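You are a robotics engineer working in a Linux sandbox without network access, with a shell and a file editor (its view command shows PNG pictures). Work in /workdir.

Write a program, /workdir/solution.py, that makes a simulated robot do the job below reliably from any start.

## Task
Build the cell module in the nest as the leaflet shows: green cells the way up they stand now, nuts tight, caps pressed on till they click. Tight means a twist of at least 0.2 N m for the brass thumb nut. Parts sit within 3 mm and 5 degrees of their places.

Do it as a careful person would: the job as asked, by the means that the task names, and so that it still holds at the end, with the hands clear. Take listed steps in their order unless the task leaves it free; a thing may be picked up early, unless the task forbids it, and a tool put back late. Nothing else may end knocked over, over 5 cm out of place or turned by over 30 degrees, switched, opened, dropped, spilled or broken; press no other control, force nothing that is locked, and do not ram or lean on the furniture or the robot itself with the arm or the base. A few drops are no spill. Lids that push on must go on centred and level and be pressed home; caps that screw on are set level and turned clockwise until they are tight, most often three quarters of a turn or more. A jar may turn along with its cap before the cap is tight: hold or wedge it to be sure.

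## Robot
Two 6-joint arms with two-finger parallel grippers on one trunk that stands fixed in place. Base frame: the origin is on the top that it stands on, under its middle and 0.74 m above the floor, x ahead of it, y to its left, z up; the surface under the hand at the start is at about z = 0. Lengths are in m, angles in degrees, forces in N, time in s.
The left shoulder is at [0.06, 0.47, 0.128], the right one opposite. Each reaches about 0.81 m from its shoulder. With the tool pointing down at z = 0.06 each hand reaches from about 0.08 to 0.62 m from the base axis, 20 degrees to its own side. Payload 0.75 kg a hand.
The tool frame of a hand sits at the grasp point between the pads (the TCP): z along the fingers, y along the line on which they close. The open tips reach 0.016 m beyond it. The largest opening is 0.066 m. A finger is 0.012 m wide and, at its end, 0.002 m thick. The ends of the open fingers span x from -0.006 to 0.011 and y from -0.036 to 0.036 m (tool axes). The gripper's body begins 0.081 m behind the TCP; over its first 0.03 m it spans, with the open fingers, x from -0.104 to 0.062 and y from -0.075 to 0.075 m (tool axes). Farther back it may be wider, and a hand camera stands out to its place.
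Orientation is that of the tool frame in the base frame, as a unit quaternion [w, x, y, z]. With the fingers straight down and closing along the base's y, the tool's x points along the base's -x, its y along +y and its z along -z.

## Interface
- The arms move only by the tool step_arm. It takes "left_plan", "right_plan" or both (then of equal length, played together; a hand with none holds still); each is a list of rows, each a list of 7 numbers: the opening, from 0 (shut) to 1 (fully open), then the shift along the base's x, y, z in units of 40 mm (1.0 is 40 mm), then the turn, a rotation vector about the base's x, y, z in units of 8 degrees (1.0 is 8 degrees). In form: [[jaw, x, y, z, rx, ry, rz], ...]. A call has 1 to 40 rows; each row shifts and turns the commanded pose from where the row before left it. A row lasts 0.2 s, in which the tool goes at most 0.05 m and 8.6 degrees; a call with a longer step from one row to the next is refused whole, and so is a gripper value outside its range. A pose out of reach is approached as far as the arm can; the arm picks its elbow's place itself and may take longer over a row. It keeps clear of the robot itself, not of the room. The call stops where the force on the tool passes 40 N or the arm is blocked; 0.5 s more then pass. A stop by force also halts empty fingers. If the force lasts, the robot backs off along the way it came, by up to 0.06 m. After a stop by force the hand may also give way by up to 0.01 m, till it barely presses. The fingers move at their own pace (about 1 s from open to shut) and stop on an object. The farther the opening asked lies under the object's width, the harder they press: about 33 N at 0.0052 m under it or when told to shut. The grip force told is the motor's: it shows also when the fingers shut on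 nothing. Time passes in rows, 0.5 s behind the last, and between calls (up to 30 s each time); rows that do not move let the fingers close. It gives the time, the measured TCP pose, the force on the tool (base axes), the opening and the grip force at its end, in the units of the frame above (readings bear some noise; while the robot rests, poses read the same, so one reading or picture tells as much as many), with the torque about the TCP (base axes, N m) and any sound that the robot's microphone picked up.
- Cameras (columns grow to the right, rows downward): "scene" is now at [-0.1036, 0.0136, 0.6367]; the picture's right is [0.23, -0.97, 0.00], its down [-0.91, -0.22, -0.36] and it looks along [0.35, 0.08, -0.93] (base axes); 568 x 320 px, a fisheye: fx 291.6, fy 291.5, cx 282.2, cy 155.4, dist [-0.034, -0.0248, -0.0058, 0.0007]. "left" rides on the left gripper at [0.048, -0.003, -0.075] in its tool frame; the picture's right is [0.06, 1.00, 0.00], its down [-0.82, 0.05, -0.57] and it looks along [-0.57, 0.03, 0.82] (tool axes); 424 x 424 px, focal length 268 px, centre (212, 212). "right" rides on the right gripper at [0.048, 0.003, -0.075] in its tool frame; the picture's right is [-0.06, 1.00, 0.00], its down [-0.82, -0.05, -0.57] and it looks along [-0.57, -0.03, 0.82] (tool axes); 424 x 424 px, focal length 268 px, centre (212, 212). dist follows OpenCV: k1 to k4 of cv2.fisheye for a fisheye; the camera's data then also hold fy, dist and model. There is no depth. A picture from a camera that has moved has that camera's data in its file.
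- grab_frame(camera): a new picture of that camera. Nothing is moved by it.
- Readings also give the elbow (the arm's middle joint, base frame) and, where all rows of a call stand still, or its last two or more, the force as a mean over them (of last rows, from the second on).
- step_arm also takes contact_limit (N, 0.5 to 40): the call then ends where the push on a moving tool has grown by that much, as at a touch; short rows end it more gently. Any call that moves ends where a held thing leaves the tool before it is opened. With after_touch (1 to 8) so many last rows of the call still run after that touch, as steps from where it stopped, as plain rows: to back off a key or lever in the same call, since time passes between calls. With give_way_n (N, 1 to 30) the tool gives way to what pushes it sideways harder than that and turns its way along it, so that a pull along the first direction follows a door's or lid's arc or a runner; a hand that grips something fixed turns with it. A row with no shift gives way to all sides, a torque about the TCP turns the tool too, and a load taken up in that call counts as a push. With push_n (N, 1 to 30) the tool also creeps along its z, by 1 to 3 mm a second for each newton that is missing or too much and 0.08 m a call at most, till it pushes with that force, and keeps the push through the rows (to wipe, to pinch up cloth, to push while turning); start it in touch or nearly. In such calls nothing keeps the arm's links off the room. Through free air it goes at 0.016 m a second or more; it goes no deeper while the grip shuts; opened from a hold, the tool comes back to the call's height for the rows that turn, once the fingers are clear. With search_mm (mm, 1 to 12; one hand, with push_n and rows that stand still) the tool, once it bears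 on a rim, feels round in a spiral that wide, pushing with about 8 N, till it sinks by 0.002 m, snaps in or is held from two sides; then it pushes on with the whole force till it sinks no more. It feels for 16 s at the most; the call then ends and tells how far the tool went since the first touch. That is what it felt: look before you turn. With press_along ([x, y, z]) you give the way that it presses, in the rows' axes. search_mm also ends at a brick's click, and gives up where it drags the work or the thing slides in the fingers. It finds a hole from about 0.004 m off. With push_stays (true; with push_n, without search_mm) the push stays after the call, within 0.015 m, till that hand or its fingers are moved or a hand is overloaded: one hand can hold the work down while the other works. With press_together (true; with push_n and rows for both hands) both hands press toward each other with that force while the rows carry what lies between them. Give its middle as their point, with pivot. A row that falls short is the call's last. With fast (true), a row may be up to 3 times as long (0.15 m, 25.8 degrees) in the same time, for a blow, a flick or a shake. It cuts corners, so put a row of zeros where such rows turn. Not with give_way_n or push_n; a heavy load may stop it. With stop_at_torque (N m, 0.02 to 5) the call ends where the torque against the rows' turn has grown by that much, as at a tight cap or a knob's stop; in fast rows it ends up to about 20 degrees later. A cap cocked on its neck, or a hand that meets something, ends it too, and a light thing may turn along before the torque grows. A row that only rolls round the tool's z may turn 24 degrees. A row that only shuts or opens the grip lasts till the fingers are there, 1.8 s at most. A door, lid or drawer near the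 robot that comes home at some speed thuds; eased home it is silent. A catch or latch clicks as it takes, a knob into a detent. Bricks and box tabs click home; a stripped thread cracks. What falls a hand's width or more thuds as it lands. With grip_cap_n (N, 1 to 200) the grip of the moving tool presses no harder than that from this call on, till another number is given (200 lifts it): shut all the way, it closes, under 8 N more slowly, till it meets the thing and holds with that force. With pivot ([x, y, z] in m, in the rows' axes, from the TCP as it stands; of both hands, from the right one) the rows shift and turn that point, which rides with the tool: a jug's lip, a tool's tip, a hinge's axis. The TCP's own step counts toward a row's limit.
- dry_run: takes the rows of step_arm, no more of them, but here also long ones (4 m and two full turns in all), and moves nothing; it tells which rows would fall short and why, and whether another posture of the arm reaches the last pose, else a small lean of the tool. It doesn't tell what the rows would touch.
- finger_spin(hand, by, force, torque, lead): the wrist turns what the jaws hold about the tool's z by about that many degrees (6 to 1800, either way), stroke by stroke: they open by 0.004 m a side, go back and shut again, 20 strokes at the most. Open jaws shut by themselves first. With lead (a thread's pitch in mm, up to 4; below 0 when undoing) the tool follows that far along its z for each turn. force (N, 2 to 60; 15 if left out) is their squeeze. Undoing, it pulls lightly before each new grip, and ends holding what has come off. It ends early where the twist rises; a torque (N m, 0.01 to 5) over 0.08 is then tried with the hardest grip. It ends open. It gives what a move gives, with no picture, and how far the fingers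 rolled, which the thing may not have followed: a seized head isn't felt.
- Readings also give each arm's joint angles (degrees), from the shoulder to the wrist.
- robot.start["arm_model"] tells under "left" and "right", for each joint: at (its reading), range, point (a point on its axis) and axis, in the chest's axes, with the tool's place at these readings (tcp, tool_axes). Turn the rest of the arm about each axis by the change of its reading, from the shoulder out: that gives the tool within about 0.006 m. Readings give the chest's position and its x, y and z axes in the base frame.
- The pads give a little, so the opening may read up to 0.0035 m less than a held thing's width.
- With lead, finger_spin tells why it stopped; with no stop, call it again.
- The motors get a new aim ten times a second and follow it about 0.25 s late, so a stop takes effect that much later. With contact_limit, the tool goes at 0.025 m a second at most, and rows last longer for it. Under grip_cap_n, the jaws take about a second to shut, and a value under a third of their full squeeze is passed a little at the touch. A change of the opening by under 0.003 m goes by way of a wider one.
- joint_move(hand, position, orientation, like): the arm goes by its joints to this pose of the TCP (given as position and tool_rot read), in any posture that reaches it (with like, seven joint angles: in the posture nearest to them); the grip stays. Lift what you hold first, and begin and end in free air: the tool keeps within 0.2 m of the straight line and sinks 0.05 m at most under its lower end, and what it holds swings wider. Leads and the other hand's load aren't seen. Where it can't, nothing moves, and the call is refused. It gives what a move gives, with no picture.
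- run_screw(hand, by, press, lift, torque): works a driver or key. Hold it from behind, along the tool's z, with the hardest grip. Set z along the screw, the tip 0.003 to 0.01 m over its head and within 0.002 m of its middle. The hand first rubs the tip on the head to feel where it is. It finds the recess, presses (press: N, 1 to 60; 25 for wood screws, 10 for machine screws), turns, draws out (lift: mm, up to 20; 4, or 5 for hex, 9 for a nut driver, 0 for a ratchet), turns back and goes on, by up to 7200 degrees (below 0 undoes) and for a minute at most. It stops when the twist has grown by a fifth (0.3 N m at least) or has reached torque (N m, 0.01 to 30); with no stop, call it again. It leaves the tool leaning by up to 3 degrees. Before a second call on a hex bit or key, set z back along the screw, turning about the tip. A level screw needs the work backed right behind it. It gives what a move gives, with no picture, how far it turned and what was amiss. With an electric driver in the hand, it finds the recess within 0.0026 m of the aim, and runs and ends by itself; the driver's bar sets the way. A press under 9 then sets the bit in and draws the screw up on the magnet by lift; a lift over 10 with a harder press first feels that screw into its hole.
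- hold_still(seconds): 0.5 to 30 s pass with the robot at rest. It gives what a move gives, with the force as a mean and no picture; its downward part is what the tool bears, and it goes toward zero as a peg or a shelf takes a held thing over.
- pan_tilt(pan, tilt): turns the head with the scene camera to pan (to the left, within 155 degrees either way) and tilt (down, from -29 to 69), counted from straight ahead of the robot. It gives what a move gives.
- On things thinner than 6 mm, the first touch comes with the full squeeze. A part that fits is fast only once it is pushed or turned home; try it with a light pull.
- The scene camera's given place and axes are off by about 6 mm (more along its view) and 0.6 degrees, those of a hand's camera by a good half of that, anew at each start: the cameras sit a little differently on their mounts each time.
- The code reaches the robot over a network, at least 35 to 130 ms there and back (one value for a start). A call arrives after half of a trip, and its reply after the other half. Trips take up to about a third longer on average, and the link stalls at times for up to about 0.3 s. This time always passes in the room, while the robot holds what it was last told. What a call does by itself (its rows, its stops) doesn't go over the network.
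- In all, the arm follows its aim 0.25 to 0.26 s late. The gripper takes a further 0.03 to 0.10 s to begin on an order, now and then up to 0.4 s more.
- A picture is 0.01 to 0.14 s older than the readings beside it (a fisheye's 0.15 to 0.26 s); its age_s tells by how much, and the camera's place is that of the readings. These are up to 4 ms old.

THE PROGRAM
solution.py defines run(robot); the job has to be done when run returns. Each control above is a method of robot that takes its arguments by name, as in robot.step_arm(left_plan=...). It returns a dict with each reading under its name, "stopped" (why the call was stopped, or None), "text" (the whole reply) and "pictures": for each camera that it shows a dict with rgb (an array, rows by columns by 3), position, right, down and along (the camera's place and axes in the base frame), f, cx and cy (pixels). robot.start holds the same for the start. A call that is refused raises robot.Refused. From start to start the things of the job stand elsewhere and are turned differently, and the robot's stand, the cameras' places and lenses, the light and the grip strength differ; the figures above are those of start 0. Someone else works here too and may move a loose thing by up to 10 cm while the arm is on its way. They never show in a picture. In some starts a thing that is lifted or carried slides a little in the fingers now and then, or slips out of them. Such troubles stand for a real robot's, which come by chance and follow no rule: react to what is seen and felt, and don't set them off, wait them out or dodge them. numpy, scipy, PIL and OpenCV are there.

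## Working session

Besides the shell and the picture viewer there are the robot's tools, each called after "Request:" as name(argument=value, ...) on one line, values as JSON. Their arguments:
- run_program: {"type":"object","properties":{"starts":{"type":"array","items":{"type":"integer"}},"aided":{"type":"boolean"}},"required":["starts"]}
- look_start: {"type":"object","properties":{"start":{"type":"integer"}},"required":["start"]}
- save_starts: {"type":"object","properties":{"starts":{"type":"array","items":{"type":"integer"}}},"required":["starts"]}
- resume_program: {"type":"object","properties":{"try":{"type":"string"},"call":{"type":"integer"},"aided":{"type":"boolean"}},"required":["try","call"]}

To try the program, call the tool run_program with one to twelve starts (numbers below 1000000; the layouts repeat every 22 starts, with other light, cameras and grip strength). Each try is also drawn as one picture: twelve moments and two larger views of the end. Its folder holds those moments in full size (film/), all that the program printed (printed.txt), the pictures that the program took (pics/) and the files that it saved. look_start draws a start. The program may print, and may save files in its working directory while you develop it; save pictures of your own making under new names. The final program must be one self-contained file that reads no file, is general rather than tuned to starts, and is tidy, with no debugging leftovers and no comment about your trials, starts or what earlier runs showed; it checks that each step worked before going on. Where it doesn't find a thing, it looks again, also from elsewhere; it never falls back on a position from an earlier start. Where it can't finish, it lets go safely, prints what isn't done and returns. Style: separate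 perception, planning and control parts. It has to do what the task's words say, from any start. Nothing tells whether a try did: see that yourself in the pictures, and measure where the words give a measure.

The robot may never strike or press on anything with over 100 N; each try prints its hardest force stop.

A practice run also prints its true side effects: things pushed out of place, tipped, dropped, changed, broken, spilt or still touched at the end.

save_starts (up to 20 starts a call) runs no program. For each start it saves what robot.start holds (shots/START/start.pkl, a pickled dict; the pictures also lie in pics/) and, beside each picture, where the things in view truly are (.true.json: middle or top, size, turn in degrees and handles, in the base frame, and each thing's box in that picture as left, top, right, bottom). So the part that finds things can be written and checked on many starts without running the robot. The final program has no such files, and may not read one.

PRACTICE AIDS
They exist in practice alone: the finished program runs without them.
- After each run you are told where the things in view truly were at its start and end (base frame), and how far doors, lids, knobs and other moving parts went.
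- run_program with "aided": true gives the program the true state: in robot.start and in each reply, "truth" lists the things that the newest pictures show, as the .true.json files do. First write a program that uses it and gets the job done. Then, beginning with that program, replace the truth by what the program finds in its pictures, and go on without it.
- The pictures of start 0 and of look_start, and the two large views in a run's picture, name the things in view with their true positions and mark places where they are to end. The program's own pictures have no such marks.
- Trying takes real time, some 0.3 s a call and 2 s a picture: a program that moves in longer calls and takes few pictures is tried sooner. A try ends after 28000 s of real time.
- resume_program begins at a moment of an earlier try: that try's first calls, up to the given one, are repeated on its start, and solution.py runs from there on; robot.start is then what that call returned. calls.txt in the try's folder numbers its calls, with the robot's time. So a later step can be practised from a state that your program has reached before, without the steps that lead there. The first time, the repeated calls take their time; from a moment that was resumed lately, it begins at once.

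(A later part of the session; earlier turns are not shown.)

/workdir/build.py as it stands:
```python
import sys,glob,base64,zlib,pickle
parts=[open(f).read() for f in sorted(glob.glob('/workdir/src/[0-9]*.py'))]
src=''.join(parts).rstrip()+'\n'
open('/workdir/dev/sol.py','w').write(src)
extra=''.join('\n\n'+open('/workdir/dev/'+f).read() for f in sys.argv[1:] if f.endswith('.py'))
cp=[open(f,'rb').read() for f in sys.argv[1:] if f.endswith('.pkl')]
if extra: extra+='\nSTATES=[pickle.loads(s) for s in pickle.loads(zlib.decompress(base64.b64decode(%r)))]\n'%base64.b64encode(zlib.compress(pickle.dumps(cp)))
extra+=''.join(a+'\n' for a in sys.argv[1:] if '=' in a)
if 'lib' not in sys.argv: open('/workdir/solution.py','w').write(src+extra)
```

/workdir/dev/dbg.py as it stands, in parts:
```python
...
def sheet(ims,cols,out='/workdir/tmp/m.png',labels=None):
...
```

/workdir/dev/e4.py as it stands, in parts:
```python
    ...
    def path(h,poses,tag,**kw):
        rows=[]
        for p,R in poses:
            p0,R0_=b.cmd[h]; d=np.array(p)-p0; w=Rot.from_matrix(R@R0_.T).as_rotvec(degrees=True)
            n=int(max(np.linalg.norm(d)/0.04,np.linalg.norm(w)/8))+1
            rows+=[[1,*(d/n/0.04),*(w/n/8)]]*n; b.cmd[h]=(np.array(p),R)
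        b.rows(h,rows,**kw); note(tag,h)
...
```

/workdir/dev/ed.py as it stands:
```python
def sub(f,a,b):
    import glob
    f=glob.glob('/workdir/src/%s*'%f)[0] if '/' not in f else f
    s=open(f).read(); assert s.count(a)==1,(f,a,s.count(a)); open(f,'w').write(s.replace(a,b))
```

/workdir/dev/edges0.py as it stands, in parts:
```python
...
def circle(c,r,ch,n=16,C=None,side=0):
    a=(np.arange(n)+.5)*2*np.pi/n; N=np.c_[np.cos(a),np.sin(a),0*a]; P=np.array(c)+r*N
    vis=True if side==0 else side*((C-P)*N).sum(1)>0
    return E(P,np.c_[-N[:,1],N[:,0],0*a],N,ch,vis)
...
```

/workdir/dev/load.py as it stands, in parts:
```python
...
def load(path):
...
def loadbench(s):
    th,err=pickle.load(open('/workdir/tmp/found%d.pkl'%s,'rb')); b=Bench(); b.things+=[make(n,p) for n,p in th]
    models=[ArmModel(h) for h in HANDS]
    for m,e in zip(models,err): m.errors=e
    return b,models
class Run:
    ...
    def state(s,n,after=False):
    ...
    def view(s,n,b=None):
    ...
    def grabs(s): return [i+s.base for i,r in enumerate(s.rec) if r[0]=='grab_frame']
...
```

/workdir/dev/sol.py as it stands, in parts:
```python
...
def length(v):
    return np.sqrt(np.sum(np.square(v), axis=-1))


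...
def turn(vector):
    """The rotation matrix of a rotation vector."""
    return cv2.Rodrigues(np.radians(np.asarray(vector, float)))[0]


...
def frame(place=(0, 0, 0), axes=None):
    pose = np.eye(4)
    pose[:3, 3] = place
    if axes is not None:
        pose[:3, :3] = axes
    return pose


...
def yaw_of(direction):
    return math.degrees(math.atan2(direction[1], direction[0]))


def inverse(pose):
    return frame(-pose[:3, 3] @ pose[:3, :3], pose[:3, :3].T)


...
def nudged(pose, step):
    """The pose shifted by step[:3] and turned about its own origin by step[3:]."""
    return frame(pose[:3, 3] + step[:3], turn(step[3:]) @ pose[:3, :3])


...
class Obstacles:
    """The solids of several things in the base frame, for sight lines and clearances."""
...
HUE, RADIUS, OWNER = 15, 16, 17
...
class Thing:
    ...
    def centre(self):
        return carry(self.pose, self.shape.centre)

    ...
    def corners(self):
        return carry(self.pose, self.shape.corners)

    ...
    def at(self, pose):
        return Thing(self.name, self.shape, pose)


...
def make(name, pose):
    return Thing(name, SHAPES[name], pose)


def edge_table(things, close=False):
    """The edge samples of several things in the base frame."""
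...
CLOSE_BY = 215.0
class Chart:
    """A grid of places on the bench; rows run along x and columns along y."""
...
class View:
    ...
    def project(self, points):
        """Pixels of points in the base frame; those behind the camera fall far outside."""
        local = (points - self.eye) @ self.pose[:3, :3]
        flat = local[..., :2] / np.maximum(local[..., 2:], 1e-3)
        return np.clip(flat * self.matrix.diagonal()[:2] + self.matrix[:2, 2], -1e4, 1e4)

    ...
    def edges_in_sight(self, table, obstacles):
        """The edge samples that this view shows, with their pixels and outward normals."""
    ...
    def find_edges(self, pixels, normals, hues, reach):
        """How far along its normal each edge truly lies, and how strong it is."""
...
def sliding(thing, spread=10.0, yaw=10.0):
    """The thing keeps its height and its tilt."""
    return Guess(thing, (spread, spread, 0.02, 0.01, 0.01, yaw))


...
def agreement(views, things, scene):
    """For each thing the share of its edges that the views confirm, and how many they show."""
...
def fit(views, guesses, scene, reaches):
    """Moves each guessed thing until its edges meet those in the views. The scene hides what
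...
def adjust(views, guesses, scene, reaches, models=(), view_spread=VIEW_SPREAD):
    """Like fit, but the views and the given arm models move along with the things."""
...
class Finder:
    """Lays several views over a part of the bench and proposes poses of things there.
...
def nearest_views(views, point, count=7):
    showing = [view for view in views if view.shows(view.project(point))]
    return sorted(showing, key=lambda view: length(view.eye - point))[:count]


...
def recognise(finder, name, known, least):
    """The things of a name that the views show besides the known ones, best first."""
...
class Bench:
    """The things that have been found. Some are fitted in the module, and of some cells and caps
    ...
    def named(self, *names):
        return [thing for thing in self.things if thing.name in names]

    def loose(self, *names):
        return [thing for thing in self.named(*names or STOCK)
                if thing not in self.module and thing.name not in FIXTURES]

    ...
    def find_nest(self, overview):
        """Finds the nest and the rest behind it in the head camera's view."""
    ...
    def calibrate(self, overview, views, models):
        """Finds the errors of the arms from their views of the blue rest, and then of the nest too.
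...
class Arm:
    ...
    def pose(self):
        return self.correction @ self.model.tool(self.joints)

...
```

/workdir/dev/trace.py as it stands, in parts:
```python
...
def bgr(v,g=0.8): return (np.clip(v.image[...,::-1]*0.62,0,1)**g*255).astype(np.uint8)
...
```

```bash
cd /workdir && awk -F'[][]' '$2>=136 && $2<=313' runs/025_start10/log.txt | sed 's/  */ /g; s/\[ /[/g' | grep -v "bring" | cut -c1-175 | head -60; cat dev/sh.py
```

```text
[136] found cell 0.44 [335.5 317.1 8.6] [-90.5 53.2 89.9] tilt 90
[136] missing []
[136] CHECKPOINT 0 carrier t=0 cpu 98
[136] PLAN carrier right cost 0.00 final [110. -284.9 -0. ] [-0. 0. 78.6] lean 0 0 grip [2.5 0. 32. ] [0. 180. 0.] open 66 66
[138] confirm carrier True 0.68 [-0.24 0.36 0. 0. -0. -0.21]
[143] shut 57.6 [0.5 1. 4.7]
[146] sight 0.38 moved [-9.32 -0.05 4.82 -0.14 -21.54 0.2 ] slack [-0.09 0.02 -0.46] off [-0.08 6.09 48.34 21.42 0.96 -0.56]
[148] sight 0.70 moved [-2.18 0. -1.01 -0.06 -0.71 0.04] slack [-0.42 0.2 0.32] off [-1.7 0.55 22.47 0.71 0.56 0.28]
[152] >> step_arm stopped in row 5 (right hand): the force on the tool changed by as much as 
[153] >> step_arm stopped in row 4 (right hand): the force on the tool changed by as much as 
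[154] sight 0.77 moved [0.84 0.24 -2.74 -0.46 -0.15 -0.15] slack [-0.39 -0.01 -0.21] off [-0.54 -1.86 9.82 -0.04 0.5 0.02]
[158] sight 0.72 moved [0.01 0.13 0. -0.3 0.06 -0.13] slack [0.07 0.52 -0.61] off [-0.57 0.27 21.68 0.1 0.68 -0.23]
[161] >> step_arm stopped in row 6 (right hand): the force on the tool changed by as much as 
[163] sight 0.72 moved [0.22 0.38 -0.78 -0.76 -0.07 -0.32] slack [-0.31 -0.31 -0.38] off [0.25 -1.91 9.22 -0.19 0.78 -0.06]
[167] sight 0.68 moved [0.25 0.14 -0.29 -0.37 0.01 -0.14] slack [-0.17 0.07 -0.1 ] off [-0.42 0.66 22.27 -0.11 0.6 0.08]
[173] sight 0.25 moved [0.94 -0.05 -3.75 -0.24 -0.89 0.62] slack [-0.3 -0.03 0.22] off [0.45 1. 5.4 1.38 0.21 -0.12]
[176] sight 0.72 moved [1.84 -0.05 -1.13 -0.21 1.08 -0.38] slack [-0.16 -0.03 -0.51] off [0.4 -1.6 25.66 -1.06 0.64 0.27]
[180] >> step_arm stopped in row 4 (right hand): the force on the tool changed by as much as 
[182] sight 0.70 moved [-0.01 0.04 -0.59 -0.4 -0.58 -0.15] slack [-0.47 -0.12 -0.01] off [0.3 0.58 9.43 0.86 0.44 0.29]
[184] SETBACK the carrier does not go into its seat
[184] CHECKPOINT 0 carrier t=300 cpu 115
[184] set_down [102. -170.5 0. ] [0. 0. 90.]
[186] sight 0.58 moved [-0.56 0.21 2.18 0.22 0.42 -0.29] slack [0. 0. 0.] off [-0.54 -0.05 43.47 -0.31 0.27 0.27]
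[192] confirm carrier True 0.62 [0.26 1.32 -0.01 -0. 0. -0.15]
[192] PLAN carrier right cost 0.37 final [102.3 -169.2 -0. ] [-0. -0. -90.2] lean 0 0 grip [-2.5 0. 32. ] [180. 0. 0.] open 66 66
[194] confirm carrier True 0.68 [-0.21 -0.59 0. -0. -0. 0.06]
[199] shut 57.4 [0.2 -0.8 7.2]
[202] sight 0.73 moved [-0.94 0.07 1.11 -0.34 -0.62 -0.27] slack [0.2 0.1 -0.48] off [-0.97 -2.89 53.04 -0.65 -0.17 0.65]
[204] sight 0.75 moved [-0.09 0.04 0.06 -0.1 -0.02 -0.01] slack [-0.31 -0.03 0.32] off [-0.22 -0.78 23.36 -0.36 0.11 0.03]
[209] sight 0.78 moved [-0.16 -0.3 -1.78 0.73 -0.7 1. ] slack [-0.19 0.71 0.58] off [2.43 0.73 -0.16 -0.4 0.56 -1.73]
[212] over carrier 0.34 [0.49 0.67 8.25 -0.8 0.5 -2.03] side 4.7 up 8.2 ptp 3.1 slack [-0.14 0.39 0.82]
[212] SETBACK the carrier does not sit in its seat
[212] FORGET carrier [275.8 -100.4 20.3] [-0.2 1. 89.8]
[212] CHECKPOINT 0 carrier t=0 cpu 125
[222] over carrier 0.45 [2.22 -0.16 -0.74 0.78 -0.29 -0.95] side 3.8 up -0.7 ptp 2.9 slack [0. 0. 0.]
[222] found carrier 0.68 [277.6 -101.2 11.3] [0.4 -0.8 90.9] tilt 1
[222] CHECKPOINT 1 cell t=0 cpu 127
[225] confirm cell True 0.67 [-1.91 5.19 -1.13 0.31 0.17 -0.8 ]
[225] ENDS cell [-1.11 0. ] [1. 0.] [333.6 322.3 7.4] [-89.7 53.5 89.5]
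[225] PLAN cell right cost 0.00 final [351.4 -13.7 0. ] [-0. 0. 60.] lean 0 0 grip [2.5 0. 63. ] [0. 180. 0.] open 32 32
[228] confirm cell True 0.87 [-0.04 -0.14 -0. -0. -0. 0. ]
[233] shut 17.0 [4. 5.4 0.2]
[236] sight 0.81 moved [0.02 -0.1 0.11 0.17 0.18 -0. ] slack [-0.73 -0.89 -0.01] off [1.25 -0.29 67.48 -0.68 -0.03 -0.07]
[238] sight 0.80 moved [0.01 -0.04 0.09 0.03 0.03 0. ] slack [-0.14 -0.31 -0.52] off [0.25 0.98 38.63 -0.27 0.12 0.49]
[240] >> step_arm stopped in row 6 (right hand): the force on the tool changed by as much as 
[242] sight 0.75 moved [6.66 0.68 -2.64 -0.63 7.05 0.15] slack [-0.05 -0.58 -0.41] off [0.73 0.77 25.93 -4.21 2.95 0.08]
[246] sight 0.72 moved [0.11 0.02 -0.04 -0.02 0.21 0.01] slack [-0.49 -0.38 -0.37] off [0.15 -0.79 37.7 -0.61 0.39 0.03]
[248] >> step_arm stopped in row 8 (right hand): the force on the tool changed by as much as 
[252] sight 0.68 moved [3.56 -0.5 -0.72 0.42 4.68 -0.2 ] slack [-0.55 -0.6 0.21] off [2.35 -1.74 18.44 -3.43 1.25 -0.02]
[256] over cell 0.23 [2.31 -1.02 7.01 -0.59 -1.74 0. ] side 2.5 up 7.0 ptp 0.6 slack [-0.87 -0.31 -0.21]
[256] SETBACK the cell does not sit in its seat
[256] FORGET cell [288.1 -52.8 23. ] [-1.5 -1.3 61.8]
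[256] CHECKPOINT 1 cell t=0 cpu 137
[266] over cell 0.40 [2.6 0.76 1.82 0.98 -0.16 0.02] side 2.7 up 1.8 ptp 0.3 slack [0. 0. 0.]
[266] found cell 0.87 [288.3 -51. 17.8] [0.8 -0.7 61.8] tilt 1
[268] confirm cell True 0.80 [1.22 -1.04 0.47 -1.31 0.51 0.02]
[268] ENDS cell [0. 0.63] [0. 1.] [289.6 -52.1 18.3] [-0.1 0.5 61.8]
[268] PLAN cell right cost 0.00 final [289.6 -52.1 18.3] [0. 0.5 91.8] lean 0 0 grip [2.5 0. 63. ] [0. 180. 0.] open 32 32
[270] confirm cell True 0.78 [0.19 -0.36 -0.38 0.27 0.05 -0.01]
[275] shut 17.0 [3. 4.5 5.2]
import sys,cv2,numpy as np,glob,os
from dbg import sheet
# sh.py dir size cols patterns...
d,size,cols=sys.argv[1],int(sys.argv[2]),int(sys.argv[3]); fs=[f for p in sys.argv[4:] for f in sorted(glob.glob('/workdir/runs/%s/%s'%(d,p)))]
ims=[cv2.imread(f) for f in fs]
ims=[i[::-1,::-1] if 'pics' in f and 'scene' not in f else i for i,f in zip(ims,fs)]
sheet([cv2.resize(i,(size,size*i.shape[0]//i.shape[1]),interpolation=cv2.INTER_AREA if size<i.shape[1] else cv2.INTER_CUBIC) for i in ims],cols,labels=[os.path.basename(f) for f in fs])
```

```bash
cd /workdir/dev && python sh.py 025_start10 480 3 'o0148*' 'o0154*' 'o0209*' 'o0212*' 'o0238*' 'o0256*'; python - <<'E'
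from load import *
for nm in ('025_start10','025_start2','025_start7'):
    r=Run(nm); b=r.state(137 if nm.endswith('10') else 86)
    print(nm,[(t.name,t.pose[:3,3].round(1).tolist(),round(yaw_of(t.pose[:3,0]),1)) for t in b.bench.named('nest','rest')])
    print([m.errors.round(1).tolist() for m in b.rig.models])
b,m=loadbench(10);print([(t.name,t.pose[:3,3].round(1).tolist(),round(yaw_of(t.pose[:3,0]),1)) for t in b.named('nest','rest')])
E
```

```text
025_start10 [('nest', [275.3, -101.1, 0.0], -88.2), ('rest', [408.5, -100.4, 0.0], -90.0)]
[[0.1, 0.3, -0.7, -0.8, 1.1, 1.5, -1.1, 2.0, 4.8, 0.4, -0.3, -0.0, 4.0, -0.4, -2.0, 0.0, 0.1], [0.2, 0.3, 0.6, -0.9, -1.1, -1.0, -0.9, 2.1, -4.0, 0.2, 0.2, -0.0, 1.7, 1.5, 0.3, -0.1, -0.6]]
025_start2 [('nest', [269.5, -49.3, -0.0], -90.3), ('rest', [399.9, -49.9, 0.0], -90.3)]
[[1.2, -0.5, -0.3, -2.8, -0.2, 2.5, 3.5, 2.2, -4.6, 0.1, 0.5, -0.1, -4.7, 0.2, -0.4, 0.1, 0.8], [-1.6, 0.5, 0.3, 3.9, 1.4, -0.4, -1.5, -2.6, 1.0, 0.2, 0.2, 0.0, -0.8, -0.9, 0.6, 0.3, -0.6]]
025_start7 [('nest', [274.9, 3.4, -0.0], -89.6), ('rest', [403.0, 3.8, 0.0], -86.8)]
[[-0.3, -0.1, 0.3, -0.4, 0.5, 0.3, 3.5, 0.8, -1.8, 0.2, -0.5, -0.0, 0.1, 1.4, 0.6, 0.1, -0.0], [-0.2, -0.1, 0.2, 1.8, -0.7, 1.9, 3.1, -0.4, -4.6, 0.2, 0.1, 0.0, 1.9, 1.0, -0.3, 0.1, 0.1]]
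[('nest', [274.1, -100.3, -0.0], -89.9), ('rest', [404.4, -100.0, 0.0], -89.8)]
```

View /workdir/tmp/m.png

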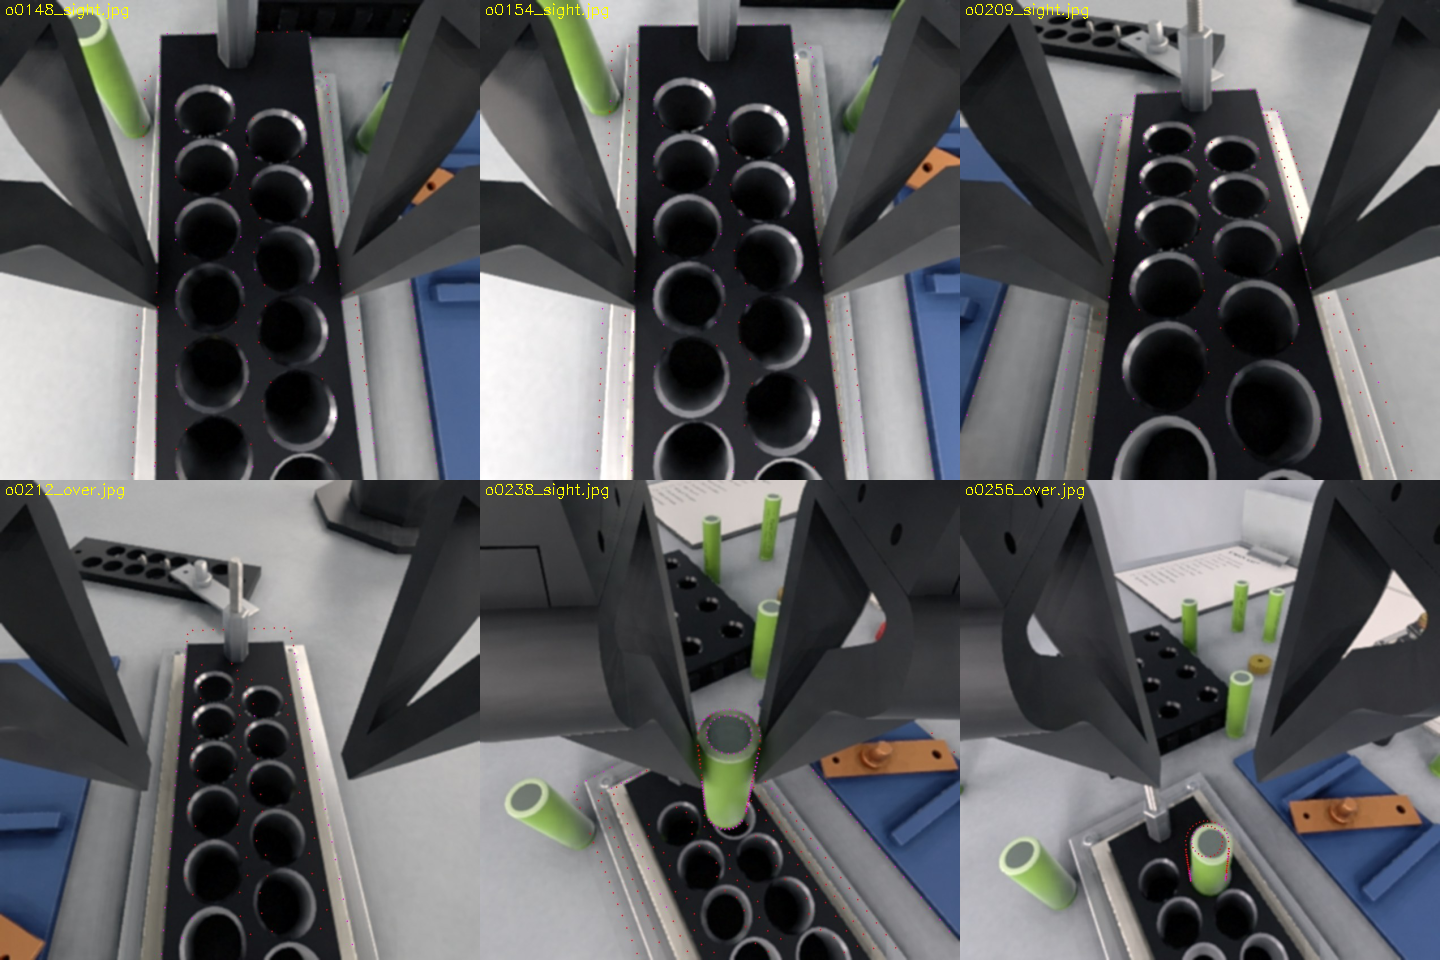

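```bash
cd /workdir/dev && cat > k1.py <<'E'
from load import *
def survey(nm):
    """views of a survey with uncalibrated models"""
    if isinstance(nm,int) or nm.isdigit():
        rig,views,truth=load(int(nm)); return views,[a.model for a in rig.arms]
    r=Run(nm); b0=r.state(90)
    for m in b0.rig.models: m.errors=m.errors*0
    return [r.view(n,b0) for n in r.grabs()[:27]],b0.rig.models
def show(b,views,models):
    n,r=b.named('nest')[0],b.named('rest')[0]; rel=inverse(n.pose)@r.pose
    ag=[agreement([v for v in views if v.model is m],[n,r],[n,r])[0] for m in models]
    return 'nest %.1f %.1f %.1f rel %.1f %.1f %.1f ag %s'%(*n.pose[:2,3],yaw_of(n.pose[:3,0]),*rel[:2,3],yaw_of(rel[:3,0]),np.round(ag,2).ravel())
ALL=[str(k) for k in range(20)]+[os.path.basename(d) for d in sorted(glob.glob('/workdir/runs/02[245]_*')) if os.path.exists(d+'/cp85.pkl') or os.path.exists(d+'/cp136.pkl')]
if __name__=='__main__':
  for nm in (sys.argv[2:] or ALL)[int(sys.argv[1])::2]:
    views,models=survey(nm); b=Bench(); b.find_nest(views[0]); n,r=b.named('nest')[0],b.named('rest')[0]; rel=inverse(n.pose)@r.pose
    first='%.1f | %.1f %.1f %.1f'%(yaw_of(n.pose[:3,0]),*rel[:2,3],yaw_of(rel[:3,0]))
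    c=b.calibrate(views[0],views[1:],models)
    print(nm[-8:],first,'||',show(b,views,models),flush=True)
E
cat > two.sh <<'E'
#!/bin/bash
export OMP_NUM_THREADS=1 OPENBLAS_NUM_THREADS=1
f=$1; shift
python $f 0 "$@" > ../tmp/o1 2>&1 & python $f 1 "$@" > ../tmp/o2 2>&1; wait; cat ../tmp/o1 ../tmp/o2
E
bash two.sh k1.py
```

```text
0 -90.3 | 0.6 129.0 0.1 || nest 275.6 -52.3 -90.0 rel -0.1 130.3 0.0 ag [0.85 0.91 0.89 0.96]
2 -89.5 | -0.6 128.9 0.6 || nest 269.3 -49.4 -90.3 rel -0.3 130.3 0.1 ag [0.82 0.94 0.9  0.91]
4 -90.4 | -0.1 130.1 0.3 || nest 273.2 -2.9 -89.6 rel -0.1 130.3 -0.0 ag [0.74 0.81 0.91 0.92]
6 -90.8 | 4.3 117.4 -1.6 || nest 271.7 0.0 -90.4 rel 5.6 115.8 -2.3 ag [0.92 0.95 0.92 0.97]
8 -90.8 | 6.0 125.8 -1.0 || nest 272.0 -2.2 -89.6 rel 5.9 127.4 -1.4 ag [0.81 0.87 0.88 0.91]
10 -90.2 | -3.3 131.7 0.6 || nest 274.0 -100.5 -89.8 rel -0.1 130.3 -0.0 ag [0.83 0.78 0.88 0.91]
12 -90.2 | -5.5 120.5 1.3 || nest 273.4 -0.1 -89.6 rel -5.3 121.0 0.7 ag [0.88 0.88 0.89 0.87]
14 -88.7 | 17.1 116.2 -1.5 || nest 277.5 0.3 -90.3 rel 13.5 116.1 -1.0 ag [0.8  0.91 0.88 0.92]
16 -89.6 | -0.0 129.2 0.2 || nest 279.1 102.4 -89.8 rel -0.3 130.1 -0.0 ag [0.91 0.94 0.92 0.9 ]
18 -90.4 | 0.1 130.4 -0.9 || nest 270.6 99.3 -89.8 rel -0.2 130.2 -0.1 ag [0.93 0.89 0.94 0.83]
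_start26 -89.4 | 3.0 128.9 -0.4 || nest 275.2 -2.1 -89.5 rel -0.1 130.2 0.0 ag [0.71 0.82 0.85 0.9 ]
_start36 -89.7 | 11.3 115.3 -1.1 || nest 273.5 -1.8 -90.5 rel 13.5 116.3 -1.0 ag [0.8  0.87 0.89 0.97]
_start11 -89.6 | -0.6 128.9 0.1 || nest 218.2 -46.8 -89.8 rel -0.2 130.1 0.1 ag [0.75 0.97 0.83 0.86]
_start15 -89.5 | -0.8 108.6 -2.9 || nest 272.6 -103.7 -90.4 rel -2.2 107.7 -2.6 ag [0.93 0.74 0.94 0.73]
_start18 -90.4 | 0.1 130.4 -0.8 || nest 270.5 99.1 -89.8 rel -0.2 130.2 -0.1 ag [0.92 0.88 0.95 0.84]
5_start2 -89.6 | -1.2 128.7 0.6 || nest 269.5 -49.5 -90.3 rel -0.2 130.3 0.0 ag [0.82 0.95 0.89 0.9 ]
_start35 -90.4 | 0.9 130.0 0.1 || nest 271.6 94.3 -90.5 rel -0.0 130.4 -0.1 ag [0.82 0.88 0.86 0.94]
1 -90.0 | -1.9 128.7 0.2 || nest 274.7 -2.6 -90.4 rel -0.3 130.2 0.0 ag [0.81 0.83 0.9  0.9 ]
3 -90.4 | -12.4 120.5 0.8 || nest 271.0 -0.8 -90.1 rel -13.4 119.9 1.3 ag [0.84 0.82 0.91 0.87]
5 -89.4 | 0.2 129.6 0.2 || nest 220.4 -47.8 -89.7 rel -0.2 130.3 0.0 ag [0.78 0.96 0.91 0.95]
7 -89.8 | 1.9 126.6 2.6 || nest 274.4 3.2 -89.6 rel 0.7 128.3 2.8 ag [0.79 0.78 0.89 0.88]
9 -90.7 | -0.2 133.6 -0.2 || nest 274.7 -1.5 -90.4 rel -0.0 130.6 -0.0 ag [0.88 0.81 0.9  0.84]
11 -89.6 | -0.6 128.9 0.1 || nest 218.3 -47.0 -89.8 rel -0.2 130.2 0.1 ag [0.79 0.99 0.87 0.84]
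13 -89.3 | -0.0 129.3 -0.3 || nest 271.3 97.6 -90.2 rel -0.1 130.1 -0.0 ag [0.79 0.92 0.86 0.92]
15 -90.0 | -2.0 110.1 -1.9 || nest 272.7 -104.1 -90.4 rel -2.3 107.7 -2.6 ag [0.95 0.73 0.9  0.72]
17 -90.1 | -1.1 129.0 0.0 || nest 227.3 100.3 -89.5 rel -0.5 129.9 0.0 ag [0.77 0.89 0.85 0.9 ]
19 -89.3 | 34.2 112.7 5.2 || nest 168.0 -101.2 -89.9 rel 32.8 113.3 5.6 ag [0.68 0.71 0.88 0.87]
_start35 -90.3 | 0.3 131.0 -0.1 || nest 271.9 94.1 -90.5 rel -0.1 130.4 -0.1 ag [0.82 0.88 0.88 0.94]
_start44 -89.6 | 0.1 130.6 0.1 || nest 274.8 -50.9 -89.9 rel -0.1 130.4 0.0 ag [0.83 0.9  0.91 0.94]
_start10 -89.7 | -2.4 134.4 -0.8 || nest 275.3 -102.3 -88.4 rel 2.2 133.5 -1.6 ag [0.34 0.77 0.31 0.91]
_start16 -89.5 | -0.0 129.2 0.2 || nest 279.3 102.2 -89.8 rel -0.3 130.1 -0.0 ag [0.92 0.93 0.91 0.91]
_start19 -89.4 | 33.8 112.9 5.4 || nest 167.3 -101.3 -89.9 rel 32.7 113.4 5.6 ag [0.64 0.75 0.87 0.86]
_start26 -89.2 | 3.6 128.7 -0.3 || nest 275.6 -1.9 -89.5 rel 0.0 130.2 -0.0 ag [0.71 0.83 0.85 0.89]
5_start7 -90.0 | 1.4 127.1 2.8 || nest 274.5 3.5 -89.6 rel 0.7 128.2 2.8 ag [0.8  0.8  0.89 0.88]
```

```bash
cd /workdir/dev && python - <<'E'
from ed import sub
sub('40','''        Gives the share of the rest's edges that the worse arm then meets."""
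        marks, (rest,) = self.named("nest", "rest"), self.named("rest")
''','''        Gives the least share of the edges of either that an arm then meets."""
        marks = nest, rest = self.named("nest", "rest")
''')
sub('40','''        adjust(showing, [sliding(mark, 5, 1) for mark in marks], marks, (4, 3, 3, 2, 2), models)
''','''        trials = [nest.at(nudged(nest.pose, np.array([x, y, 0, 0, 0, yaw])))
                  for x, y, yaw in itertools.product((-7, -3.5, 0, 3.5, 7), (-5, 0, 5), (-1.5, 0, 1.5))]
        fit(showing, [sliding(trial, 5, 2) for trial in trials], [], (4, 3, 2))
        nest.pose = trials[agreement(showing, trials, [])[0].argmax()].pose
        adjust(showing, [sliding(mark, 5, 1) for mark in marks], marks, (4, 3, 3, 2, 2), models)
''')
sub('40','''[rest], marks)[0][0]
''','''marks, marks)[0].min()
''')
sub('70','''rig.models) < 0.4:''','''rig.models) < 0.48:''')
E
cd .. && python build.py lib && cd dev && bash two.sh k1.py 025_start10 10 19 025_start19 7 15 025_start26 1; python sh.py 025_start19 400 4 'o0487*' 'o049*' 'pics/1[23][0-9]_*' > /dev/null; python - <<'E'
from load import *
r=Run('025_start19'); b=r.state(497); nut=b.bench.loose('nut')[0]
gs=[n for n in r.grabs() if 487<n<=497]; vs=[r.view(n,b) for n in gs]+nearest_views([r.view(n,b) for n in r.grabs()[1:27]],nut.centre,4)
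ims=[]
for v in vs:
    p=v.project(nut.centre); s=int(45*268/length(v.eye-nut.centre)); im=cv2.getRectSubPix(bgr(v),(2*s,2*s),tuple(map(float,p))); ims.append(cv2.resize(im[::-1,::-1],(300,300),interpolation=cv2.INTER_CUBIC))
sheet(ims,4)
E
```

```text
_start10 -89.7 | -2.4 134.4 -0.8 || nest 276.8 -99.3 -89.8 rel 0.0 130.3 -0.0 ag [0.82 0.81 0.9  0.92]
19 -89.3 | 34.2 112.7 5.2 || nest 168.5 -101.5 -90.1 rel 32.7 113.3 5.6 ag [0.66 0.7  0.88 0.87]
7 -89.8 | 1.9 126.6 2.6 || nest 274.3 2.9 -89.6 rel 0.6 128.3 2.8 ag [0.79 0.77 0.89 0.88]
_start26 -89.2 | 3.6 128.7 -0.3 || nest 275.4 -2.6 -89.4 rel -0.3 130.3 0.0 ag [0.7  0.82 0.83 0.9 ]
10 -90.2 | -3.3 131.7 0.6 || nest 274.7 -99.9 -89.8 rel 0.0 130.3 -0.0 ag [0.83 0.79 0.9  0.91]
_start19 -89.4 | 33.8 112.9 5.4 || nest 167.4 -101.6 -89.9 rel 32.7 113.4 5.6 ag [0.65 0.73 0.87 0.86]
15 -90.0 | -2.0 110.1 -1.9 || nest 273.3 -103.9 -90.4 rel -2.2 107.6 -2.6 ag [0.95 0.74 0.94 0.72]
1 -90.0 | -1.9 128.7 0.2 || nest 274.5 -2.4 -90.3 rel -0.2 130.2 0.0 ag [0.82 0.83 0.9  0.9 ]Traceback (most recent call last):
  File "/workdir/dev/sh.py", line 6, in <module>
    ims=[i[::-1,::-1] if 'pics' in f and 'scene' not in f else i for i,f in zip(ims,fs)]
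         ~^^^^^^^^^^^
TypeError: 'NoneType' object is not subscriptable
Traceback (most recent call last):
  File "<stdin>", line 2, in <module>
IndexError: list index out of range
```

View /workdir/tmp/m.png

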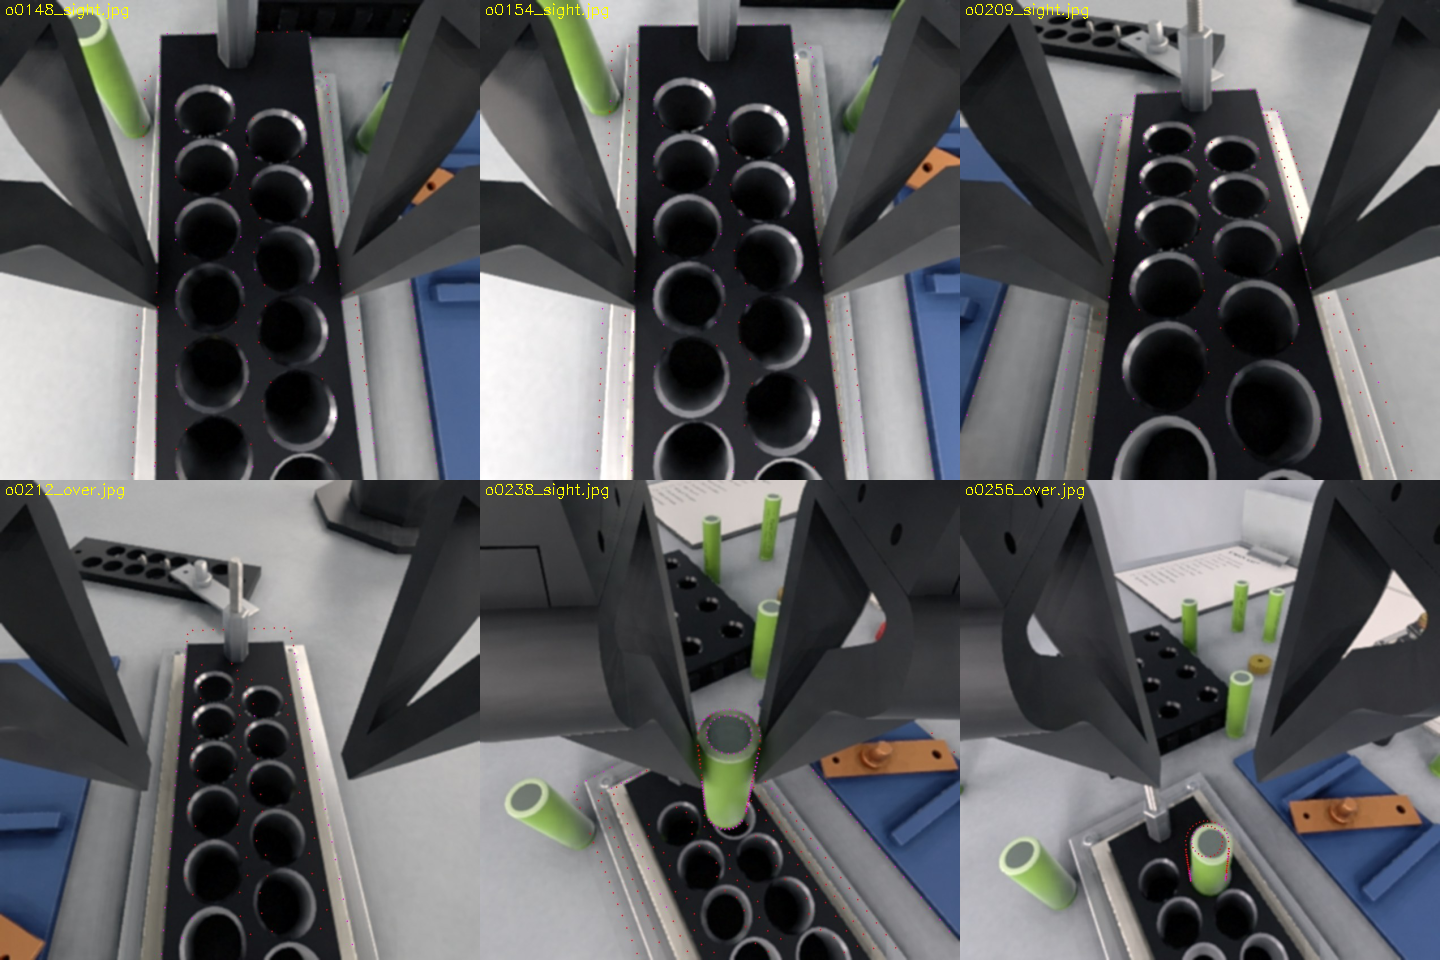

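```bash
cd /workdir/dev && rm ../tmp/m.png; cat >> load.py <<'E'
def crop(v,c,half,things=(),size=300,scene=()):
    p=v.project(np.array(c,float)); s=max(8,half*v.matrix[0,0]/length(v.eye-c)); k=size/(2*s)
    M=np.array([[k,0,size/2-k*p[0]],[0,k,size/2-k*p[1]]]); im=cv2.warpAffine(bgr(v),M,(size,size),flags=cv2.INTER_CUBIC)
    if len(things):
        t,px,n=v.edges_in_sight(edge_table(things,length(v.eye-c)<CLOSE_BY),Obstacles([*scene])); m,st=v.find_edges(px,n,t[:,HUE].astype(int),2)
        for q,a,b in zip(px,m,st): cv2.circle(im,tuple(np.round(M@[*q,1]).astype(int).tolist()),1,(255,0,255) if abs(a)<1 and b>.02 else (0,0,255),-1)
    return np.ascontiguousarray(im[::-1,::-1]) if v.model else im
def views_of(r,a,b,st=None):
    st=st or r.state(b); return [r.view(n,st) for n in r.grabs() if a<=n<=b]
E
python - <<'E'
from load import *
r=Run('025_start19'); b=r.state(487); c=np.array([85,-20,7.])
vs=views_of(r,488,497,b)+nearest_views(views_of(r,0,85,b),c,6)
sheet([crop(v,c,40,size=260) for v in vs],5)
print([ (v.cam,v.eye.round().tolist()) for v in vs])
E
```

```text
[('left', [199.0, -20.0, 228.0]), ('left', [84.0, 91.0, 227.0]), ('right', [9.0, -20.0, 250.0]), ('right', [84.0, -134.0, 235.0]), ('right', [173.0, -146.0, 304.0]), ('left', [175.0, 135.0, 301.0]), ('right', [136.0, -209.0, 311.0]), ('right', [71.0, -234.0, 303.0]), ('left', [135.0, 203.0, 307.0]), ('left', [76.0, 227.0, 295.0])]
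```

View /workdir/tmp/m.png

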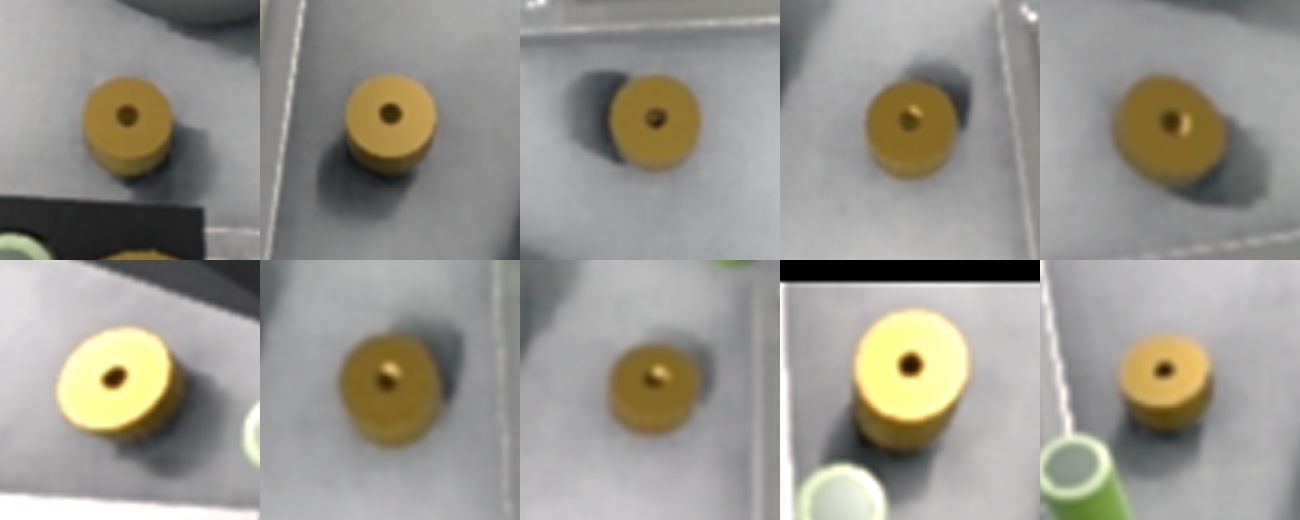

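```bash
cd /workdir/dev && cat > k2.py <<'E'
from load import *
import sol
_c=sol.credibility
def cred(v,th,sc):
    r=_c(v,th,sc)
    if th[0].name==NAME and length(th[0].centre[:2]-C[:2])<15:
        print(len(v),'views',' | '.join('%.2f t%.0f z%.1f'%(x,t.tilt,t.corners[:,2].min()) for x,t in sorted(zip(r,th),key=lambda e:-e[0])[:7]),' FIRST %.2f t%.0f z%.1f'%(r[0],th[0].tilt,th[0].corners[:,2].min()))
    return r
sol.credibility=cred
NAME='nut'
for nm,C,a,z in (('025_start19',(85,-20,7),0,85),('025_start19',(85,-20,7),488,497),('022_start36',None,635,652),('025_start15',(213,-168,7),0,85)):
    r=Run(nm); b=r.state(max(86,z),after=True); vs=views_of(r,a,z,b)
    if C is None: print([ (t.centre.round(),t.tilt) for t in b.bench.loose('nut')]); C=max(b.bench.loose('nut'),key=lambda t:t.tilt).centre if b.bench.loose('nut') else None
    C=np.array(C,float); known=[t for t in b.bench.things if not(t.name=='nut' and length(t.centre[:2]-C[:2])<15)]
    f=recognise(Finder(vs,Chart(C[:2]-60,C[:2]+60,2.)),'nut',known,.3); print(nm,[(t.centre.round(1),round(t.tilt)) for t in f])
E
python k2.py; grep -E "nut" ../runs/022_start36/log.txt | grep -E "found|SETBACK|NONE" | cut -c1-130 | head -20
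```

```text
7 views 0.72 t4 z-0.5 | 0.68 t168 z0.9 | 0.65 t14 z-0.5 | 0.61 t14 z-0.5 | 0.54 t19 z-0.5 | 0.51 t158 z-0.3 | 0.46 t20 z-0.5  FIRST 0.72 t4 z-0.5
025_start19 [(array([ 85.4, -21.2,   9.2]), 4)]
4 views 0.70 t3 z0.1 | 0.60 t15 z-0.5 | 0.58 t16 z-0.5 | 0.54 t20 z-0.5 | 0.53 t178 z3.8 | 0.52 t19 z-0.5 | 0.39 t31 z-0.5  FIRST 0.70 t3 z0.1
025_start19 [(array([ 85.1, -20.9,   9.6]), 3)]
[(array([272., -87., 104.]), np.float64(0.17699277939088448))]
022_start36 []
7 views 0.78 t27 z0.9 | 0.76 t21 z0.9 | 0.74 t24 z0.7 | 0.74 t24 z0.8 | 0.70 t164 z1.0 | 0.68 t159 z1.3 | 0.61 t158 z0.2  FIRST 0.76 t21 z0.9
025_start15 [(array([ 208.8, -168. ,   11.8]), 27)]
[528] SETBACK the nut is not where it was
[537]   found nut 0.66 [442.8 210.3  -1.1] [0.6 0.1 0. ] tilt 1
[633] SETBACK the nut slipped out of the fingers
[643]   found nut 0.65 [422.9 188.2  -1.9] [11.   1.8 -0. ] tilt 11
[643] PLAN NONE nut ['[422.9 188.2  -1.9] [11.   1.8 -0. ]']
[643] SETBACK there is no way to grip the nut
[652]   found nut 0.65 [422.5 186.7  -3.2] [3.1 5.4 0. ] tilt 6
[710] SETBACK the nut does not sit in its seat
[720]   found nut 0.76 [268.3 -73.7 105.2] [ 72.  121.7 -31.8] tilt 137
```

```bash
cd /workdir/dev && awk -F'[][]' '$2>=355 && $2<=430' ../runs/025_start15/log.txt | sed 's/  */ /g; s/\[ /[/g' | grep -vE "bring|NONE" | cut -c1-150 | head -30; python - <<'E'
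from load import *
r=Run('025_start15'); b=r.state(412); c=np.array([405,-110,10.])
th=b.bench.loose('plate','red cap','copper bar')
vs=nearest_views(views_of(r,0,85,b),c,2)+views_of(r,367,377,b)[:2]+views_of(r,413,429,b)[:4]
sheet([crop(v,c,130,th if k>1 else [],size=380) for k,v in enumerate(vs)],4)
E
```

```text
[356] over cell 0.82 [-0.52 -0.05 0.62 -0.39 -0.26 0. ] side 0.9 up 0.6 ptp 0.2 slack [-0.06 0.56 0.82]
[356] CHECKPOINT 12 cell t=0 cpu 163
[356] CHECKPOINT 13 plate t=0 cpu 163
[356] PLAN plate right cost 0.00 final [295.1 -351. -0. ] [-0. 0. 6.5] lean 0 0 grip [2.5 0. 18.5] [0. 180. 0.] open 66 66
[359] confirm plate True 0.89 [-0.61 0.02 -0. 0. -0. -0.04]
[364] shut 57.3 [-4.1 -1.7 6.8]
[366] >> step_arm stopped in row 16 (right hand): the held thing left the tool; the commanded
[366] SETBACK the plate slipped out of the fingers
[366] FORGET plate [282.5 -114.2 135.5] [-0.4 1. 84.6]
[366] CHECKPOINT 13 plate t=540 cpu 164
[377] over plate 0.08 [0.55 -0.84 -2.79 -0.4 0.06 -0.7 ] side 2.1 up -2.8 ptp 1.4 slack [0. 0. 0.]
[377] FORGET red cap [398.8 -151.1 4.5] [0.1 0.7 -0. ]
[377] found red cap 0.60 [422.2 -153. 1.2] [-4.1 -10.2 -0.1] tilt 11
[385] over plate 0.13 [1.31 0.28 2.48 0.32 1.96 0.21] side 2.0 up 2.5 ptp 3.0 slack [0. 0. 0.]
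[385] found plate 0.49 [386.2 -129.7 5.3] [-0.8 -4.6 90.8] tilt 4
[385] PLAN copper bar right cost 1.92 via [168.5 113. 0. ] [0. 0. 0.] [417.2 -51.2 12.2] [-19.5 41.3 -124.2] lean 17 20 grip [-13. -1.6 28.7] [-116.4 
[387] confirm copper bar False 0.11 [0.56 1.45 -0.08 0.13 -0.07 0.37]
[387] SETBACK the copper bar is not where it was
[387] FORGET copper bar [417.8 -49.8 12.1] [-19.4 41.2 -123.8]
[387] CHECKPOINT 13 plate t=0 cpu 181
[396] found copper bar 0.46 [426.9 -50.1 11.9] [26.2 13.5 45.7] tilt 29
[396] PLAN aluminium bar right cost 1.01 via [130. -58.5 0. ] [0. 0. 135.] [332.1 -73.2 12.7] [1.1 -1.3 80.7] lean 9 10 grip [-10.8 -3.9 27.9] [-85.6 
[398] confirm aluminium bar True 0.62 [0.37 1.19 0.91 -0.41 -1.26 -0.38]
[403] shut 8.5 [0. -0.2 4.8]
[404] set_down [130. -58.5 0. ] [0. 0. 135.]
[406] sight 0.77 moved [0.9 0.44 0.3 -0.07 3.6 -0.24] slack [-0.01 0. -0. ] off [1.67 -1.5 44.69 -3.3 0.94 0.62]
[412] confirm aluminium bar True 0.63 [0.35 1.58 -0. 0. 0. -0.74]
[412] CHECKPOINT 13 plate t=0 cpu 202
[412] SETBACK there is no way to grip the plate
[412] FORGET plate [386.2 -129.7 5.3] [-0.8 -4.6 90.8]
```

View /workdir/tmp/m.png

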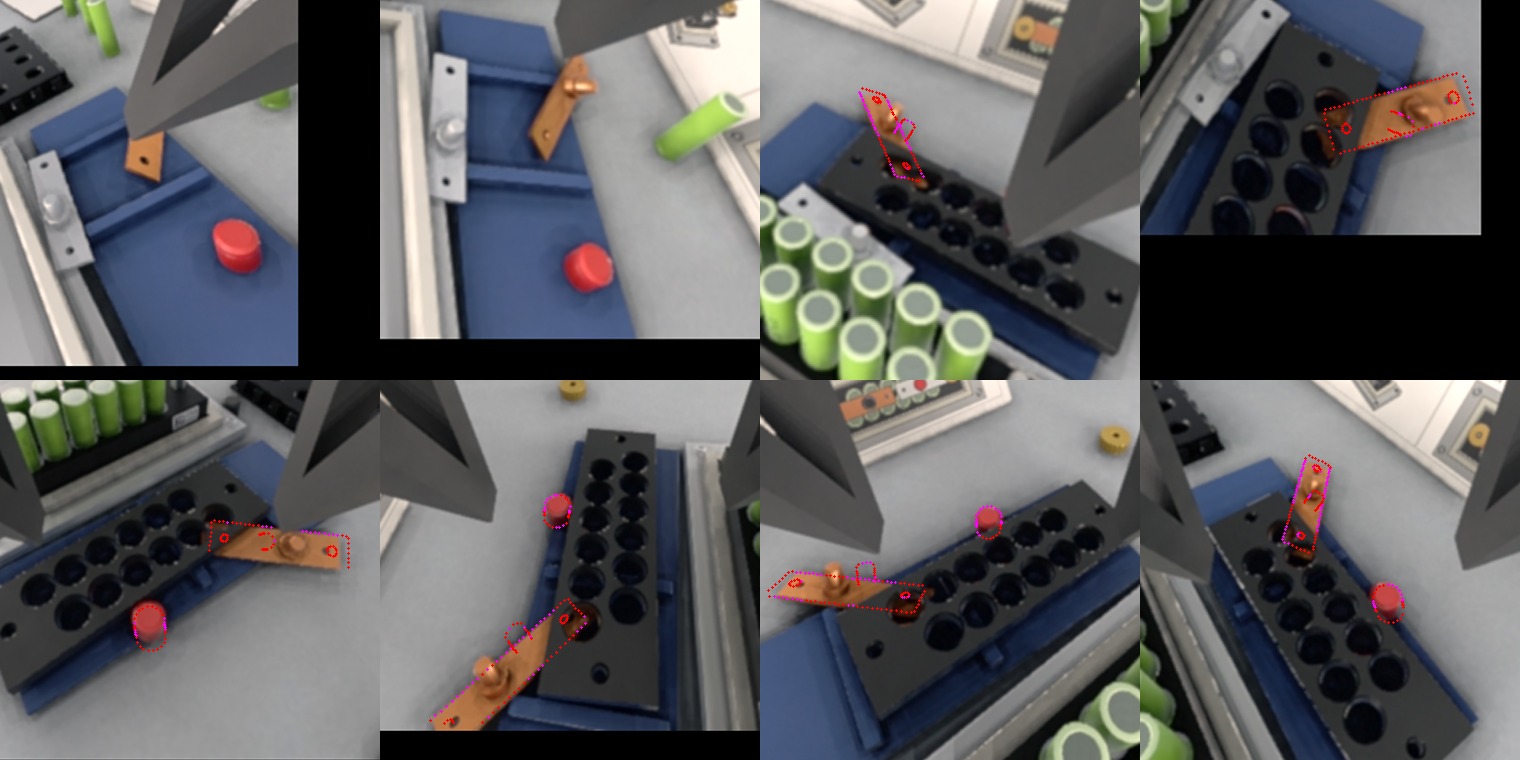

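```bash
cd /workdir/dev && awk -F'[][]' '$2>=375 && $2<=430' ../runs/025_start7/log.txt | sed 's/  */ /g; s/\[ /[/g' | grep -vE "bring|NONE|CHECK|FORGET" | cut -c1-190 | head -20; python - <<'E'
from load import *
r=Run('025_start7'); b=r.state(409); t=b.bench.loose('copper bar') or [make('copper bar',b.bench.lost[0].pose if b.bench.lost else np.eye(4))]
b=r.state(400); t=[make('copper bar',frame((446.7,39.2,7.9),turn(np.array([-38.9,36.6,-80.6]))))]; c=t[0].centre
vs=views_of(r,377,402,b)
sheet([crop(v,c,70,t,size=300) for k,v in enumerate(vs)],3)
E
```

```text
[376] over plate 0.78 [-0.53 -0.43 1.98 -0.13 -0.76 0.13] side 1.0 up 2.0 ptp 1.2 slack [-0.25 -0.73 1.72]
[376] PLAN copper bar left cost 5.00 final [445.6 39.2 7.7] [-39. 36.8 -81. ] lean 1 50 grip [-13. -10.4 22.5] [-97.5 -97.5 -45.5] open 24 24
[379] confirm copper bar True 0.76 [-0.08 -0.06 0.34 -0.31 3.43 -0.14]
[384] shut 14.3 [20.6 -20.7 0.9]
[387] shut 14.6 [-0.4 0.5 1. ]
[388] SETBACK the fingers missed the copper bar
[398] found copper bar 0.75 [446.7 39.2 7.9] [-38.9 36.6 -80.6] tilt 49
[398] PLAN copper bar left cost 5.21 final [446.7 39.2 7.9] [-38.9 36.6 -80.6] lean 1 50 grip [-13. -7.2 26.3] [-97.5 97.5 45.5] open 24 24
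[400] confirm copper bar True 0.68 [0.73 -0.01 -0.25 -0.45 0.45 -0.12]
[405] shut 14.7 [-15.1 16.2 -0.1]
[408] shut 14.7 [9.8 -10.3 0.9]
[409] SETBACK the fingers missed the copper bar
[418] found copper bar 0.75 [447.1 41.9 8.2] [-36. 34.7 -81.6] tilt 46
[418] PLAN copper bar left cost 7.08 final [447.1 41.9 8.2] [-36. 34.7 -81.6] lean 4 50 grip [-13. -7.2 26.3] [-97.5 97.5 45.5] open 24 24
[420] confirm copper bar False 0.01 [3.62 0.2 0.07 -0.02 0.16 0.12]
[420] SETBACK the copper bar is not where it was
[429] found copper bar 0.76 [508.1 -8. 0.2] [-1.7 2.6 -90.6] tilt 3
[429] PLAN copper bar left cost 3.48 final [508.1 -8. 0.2] [-1.7 2.6 -90.6] lean 27 30 grip [-13. -7.9 25.7] [-110.4 -110.4 -29.6] open 24 24
```

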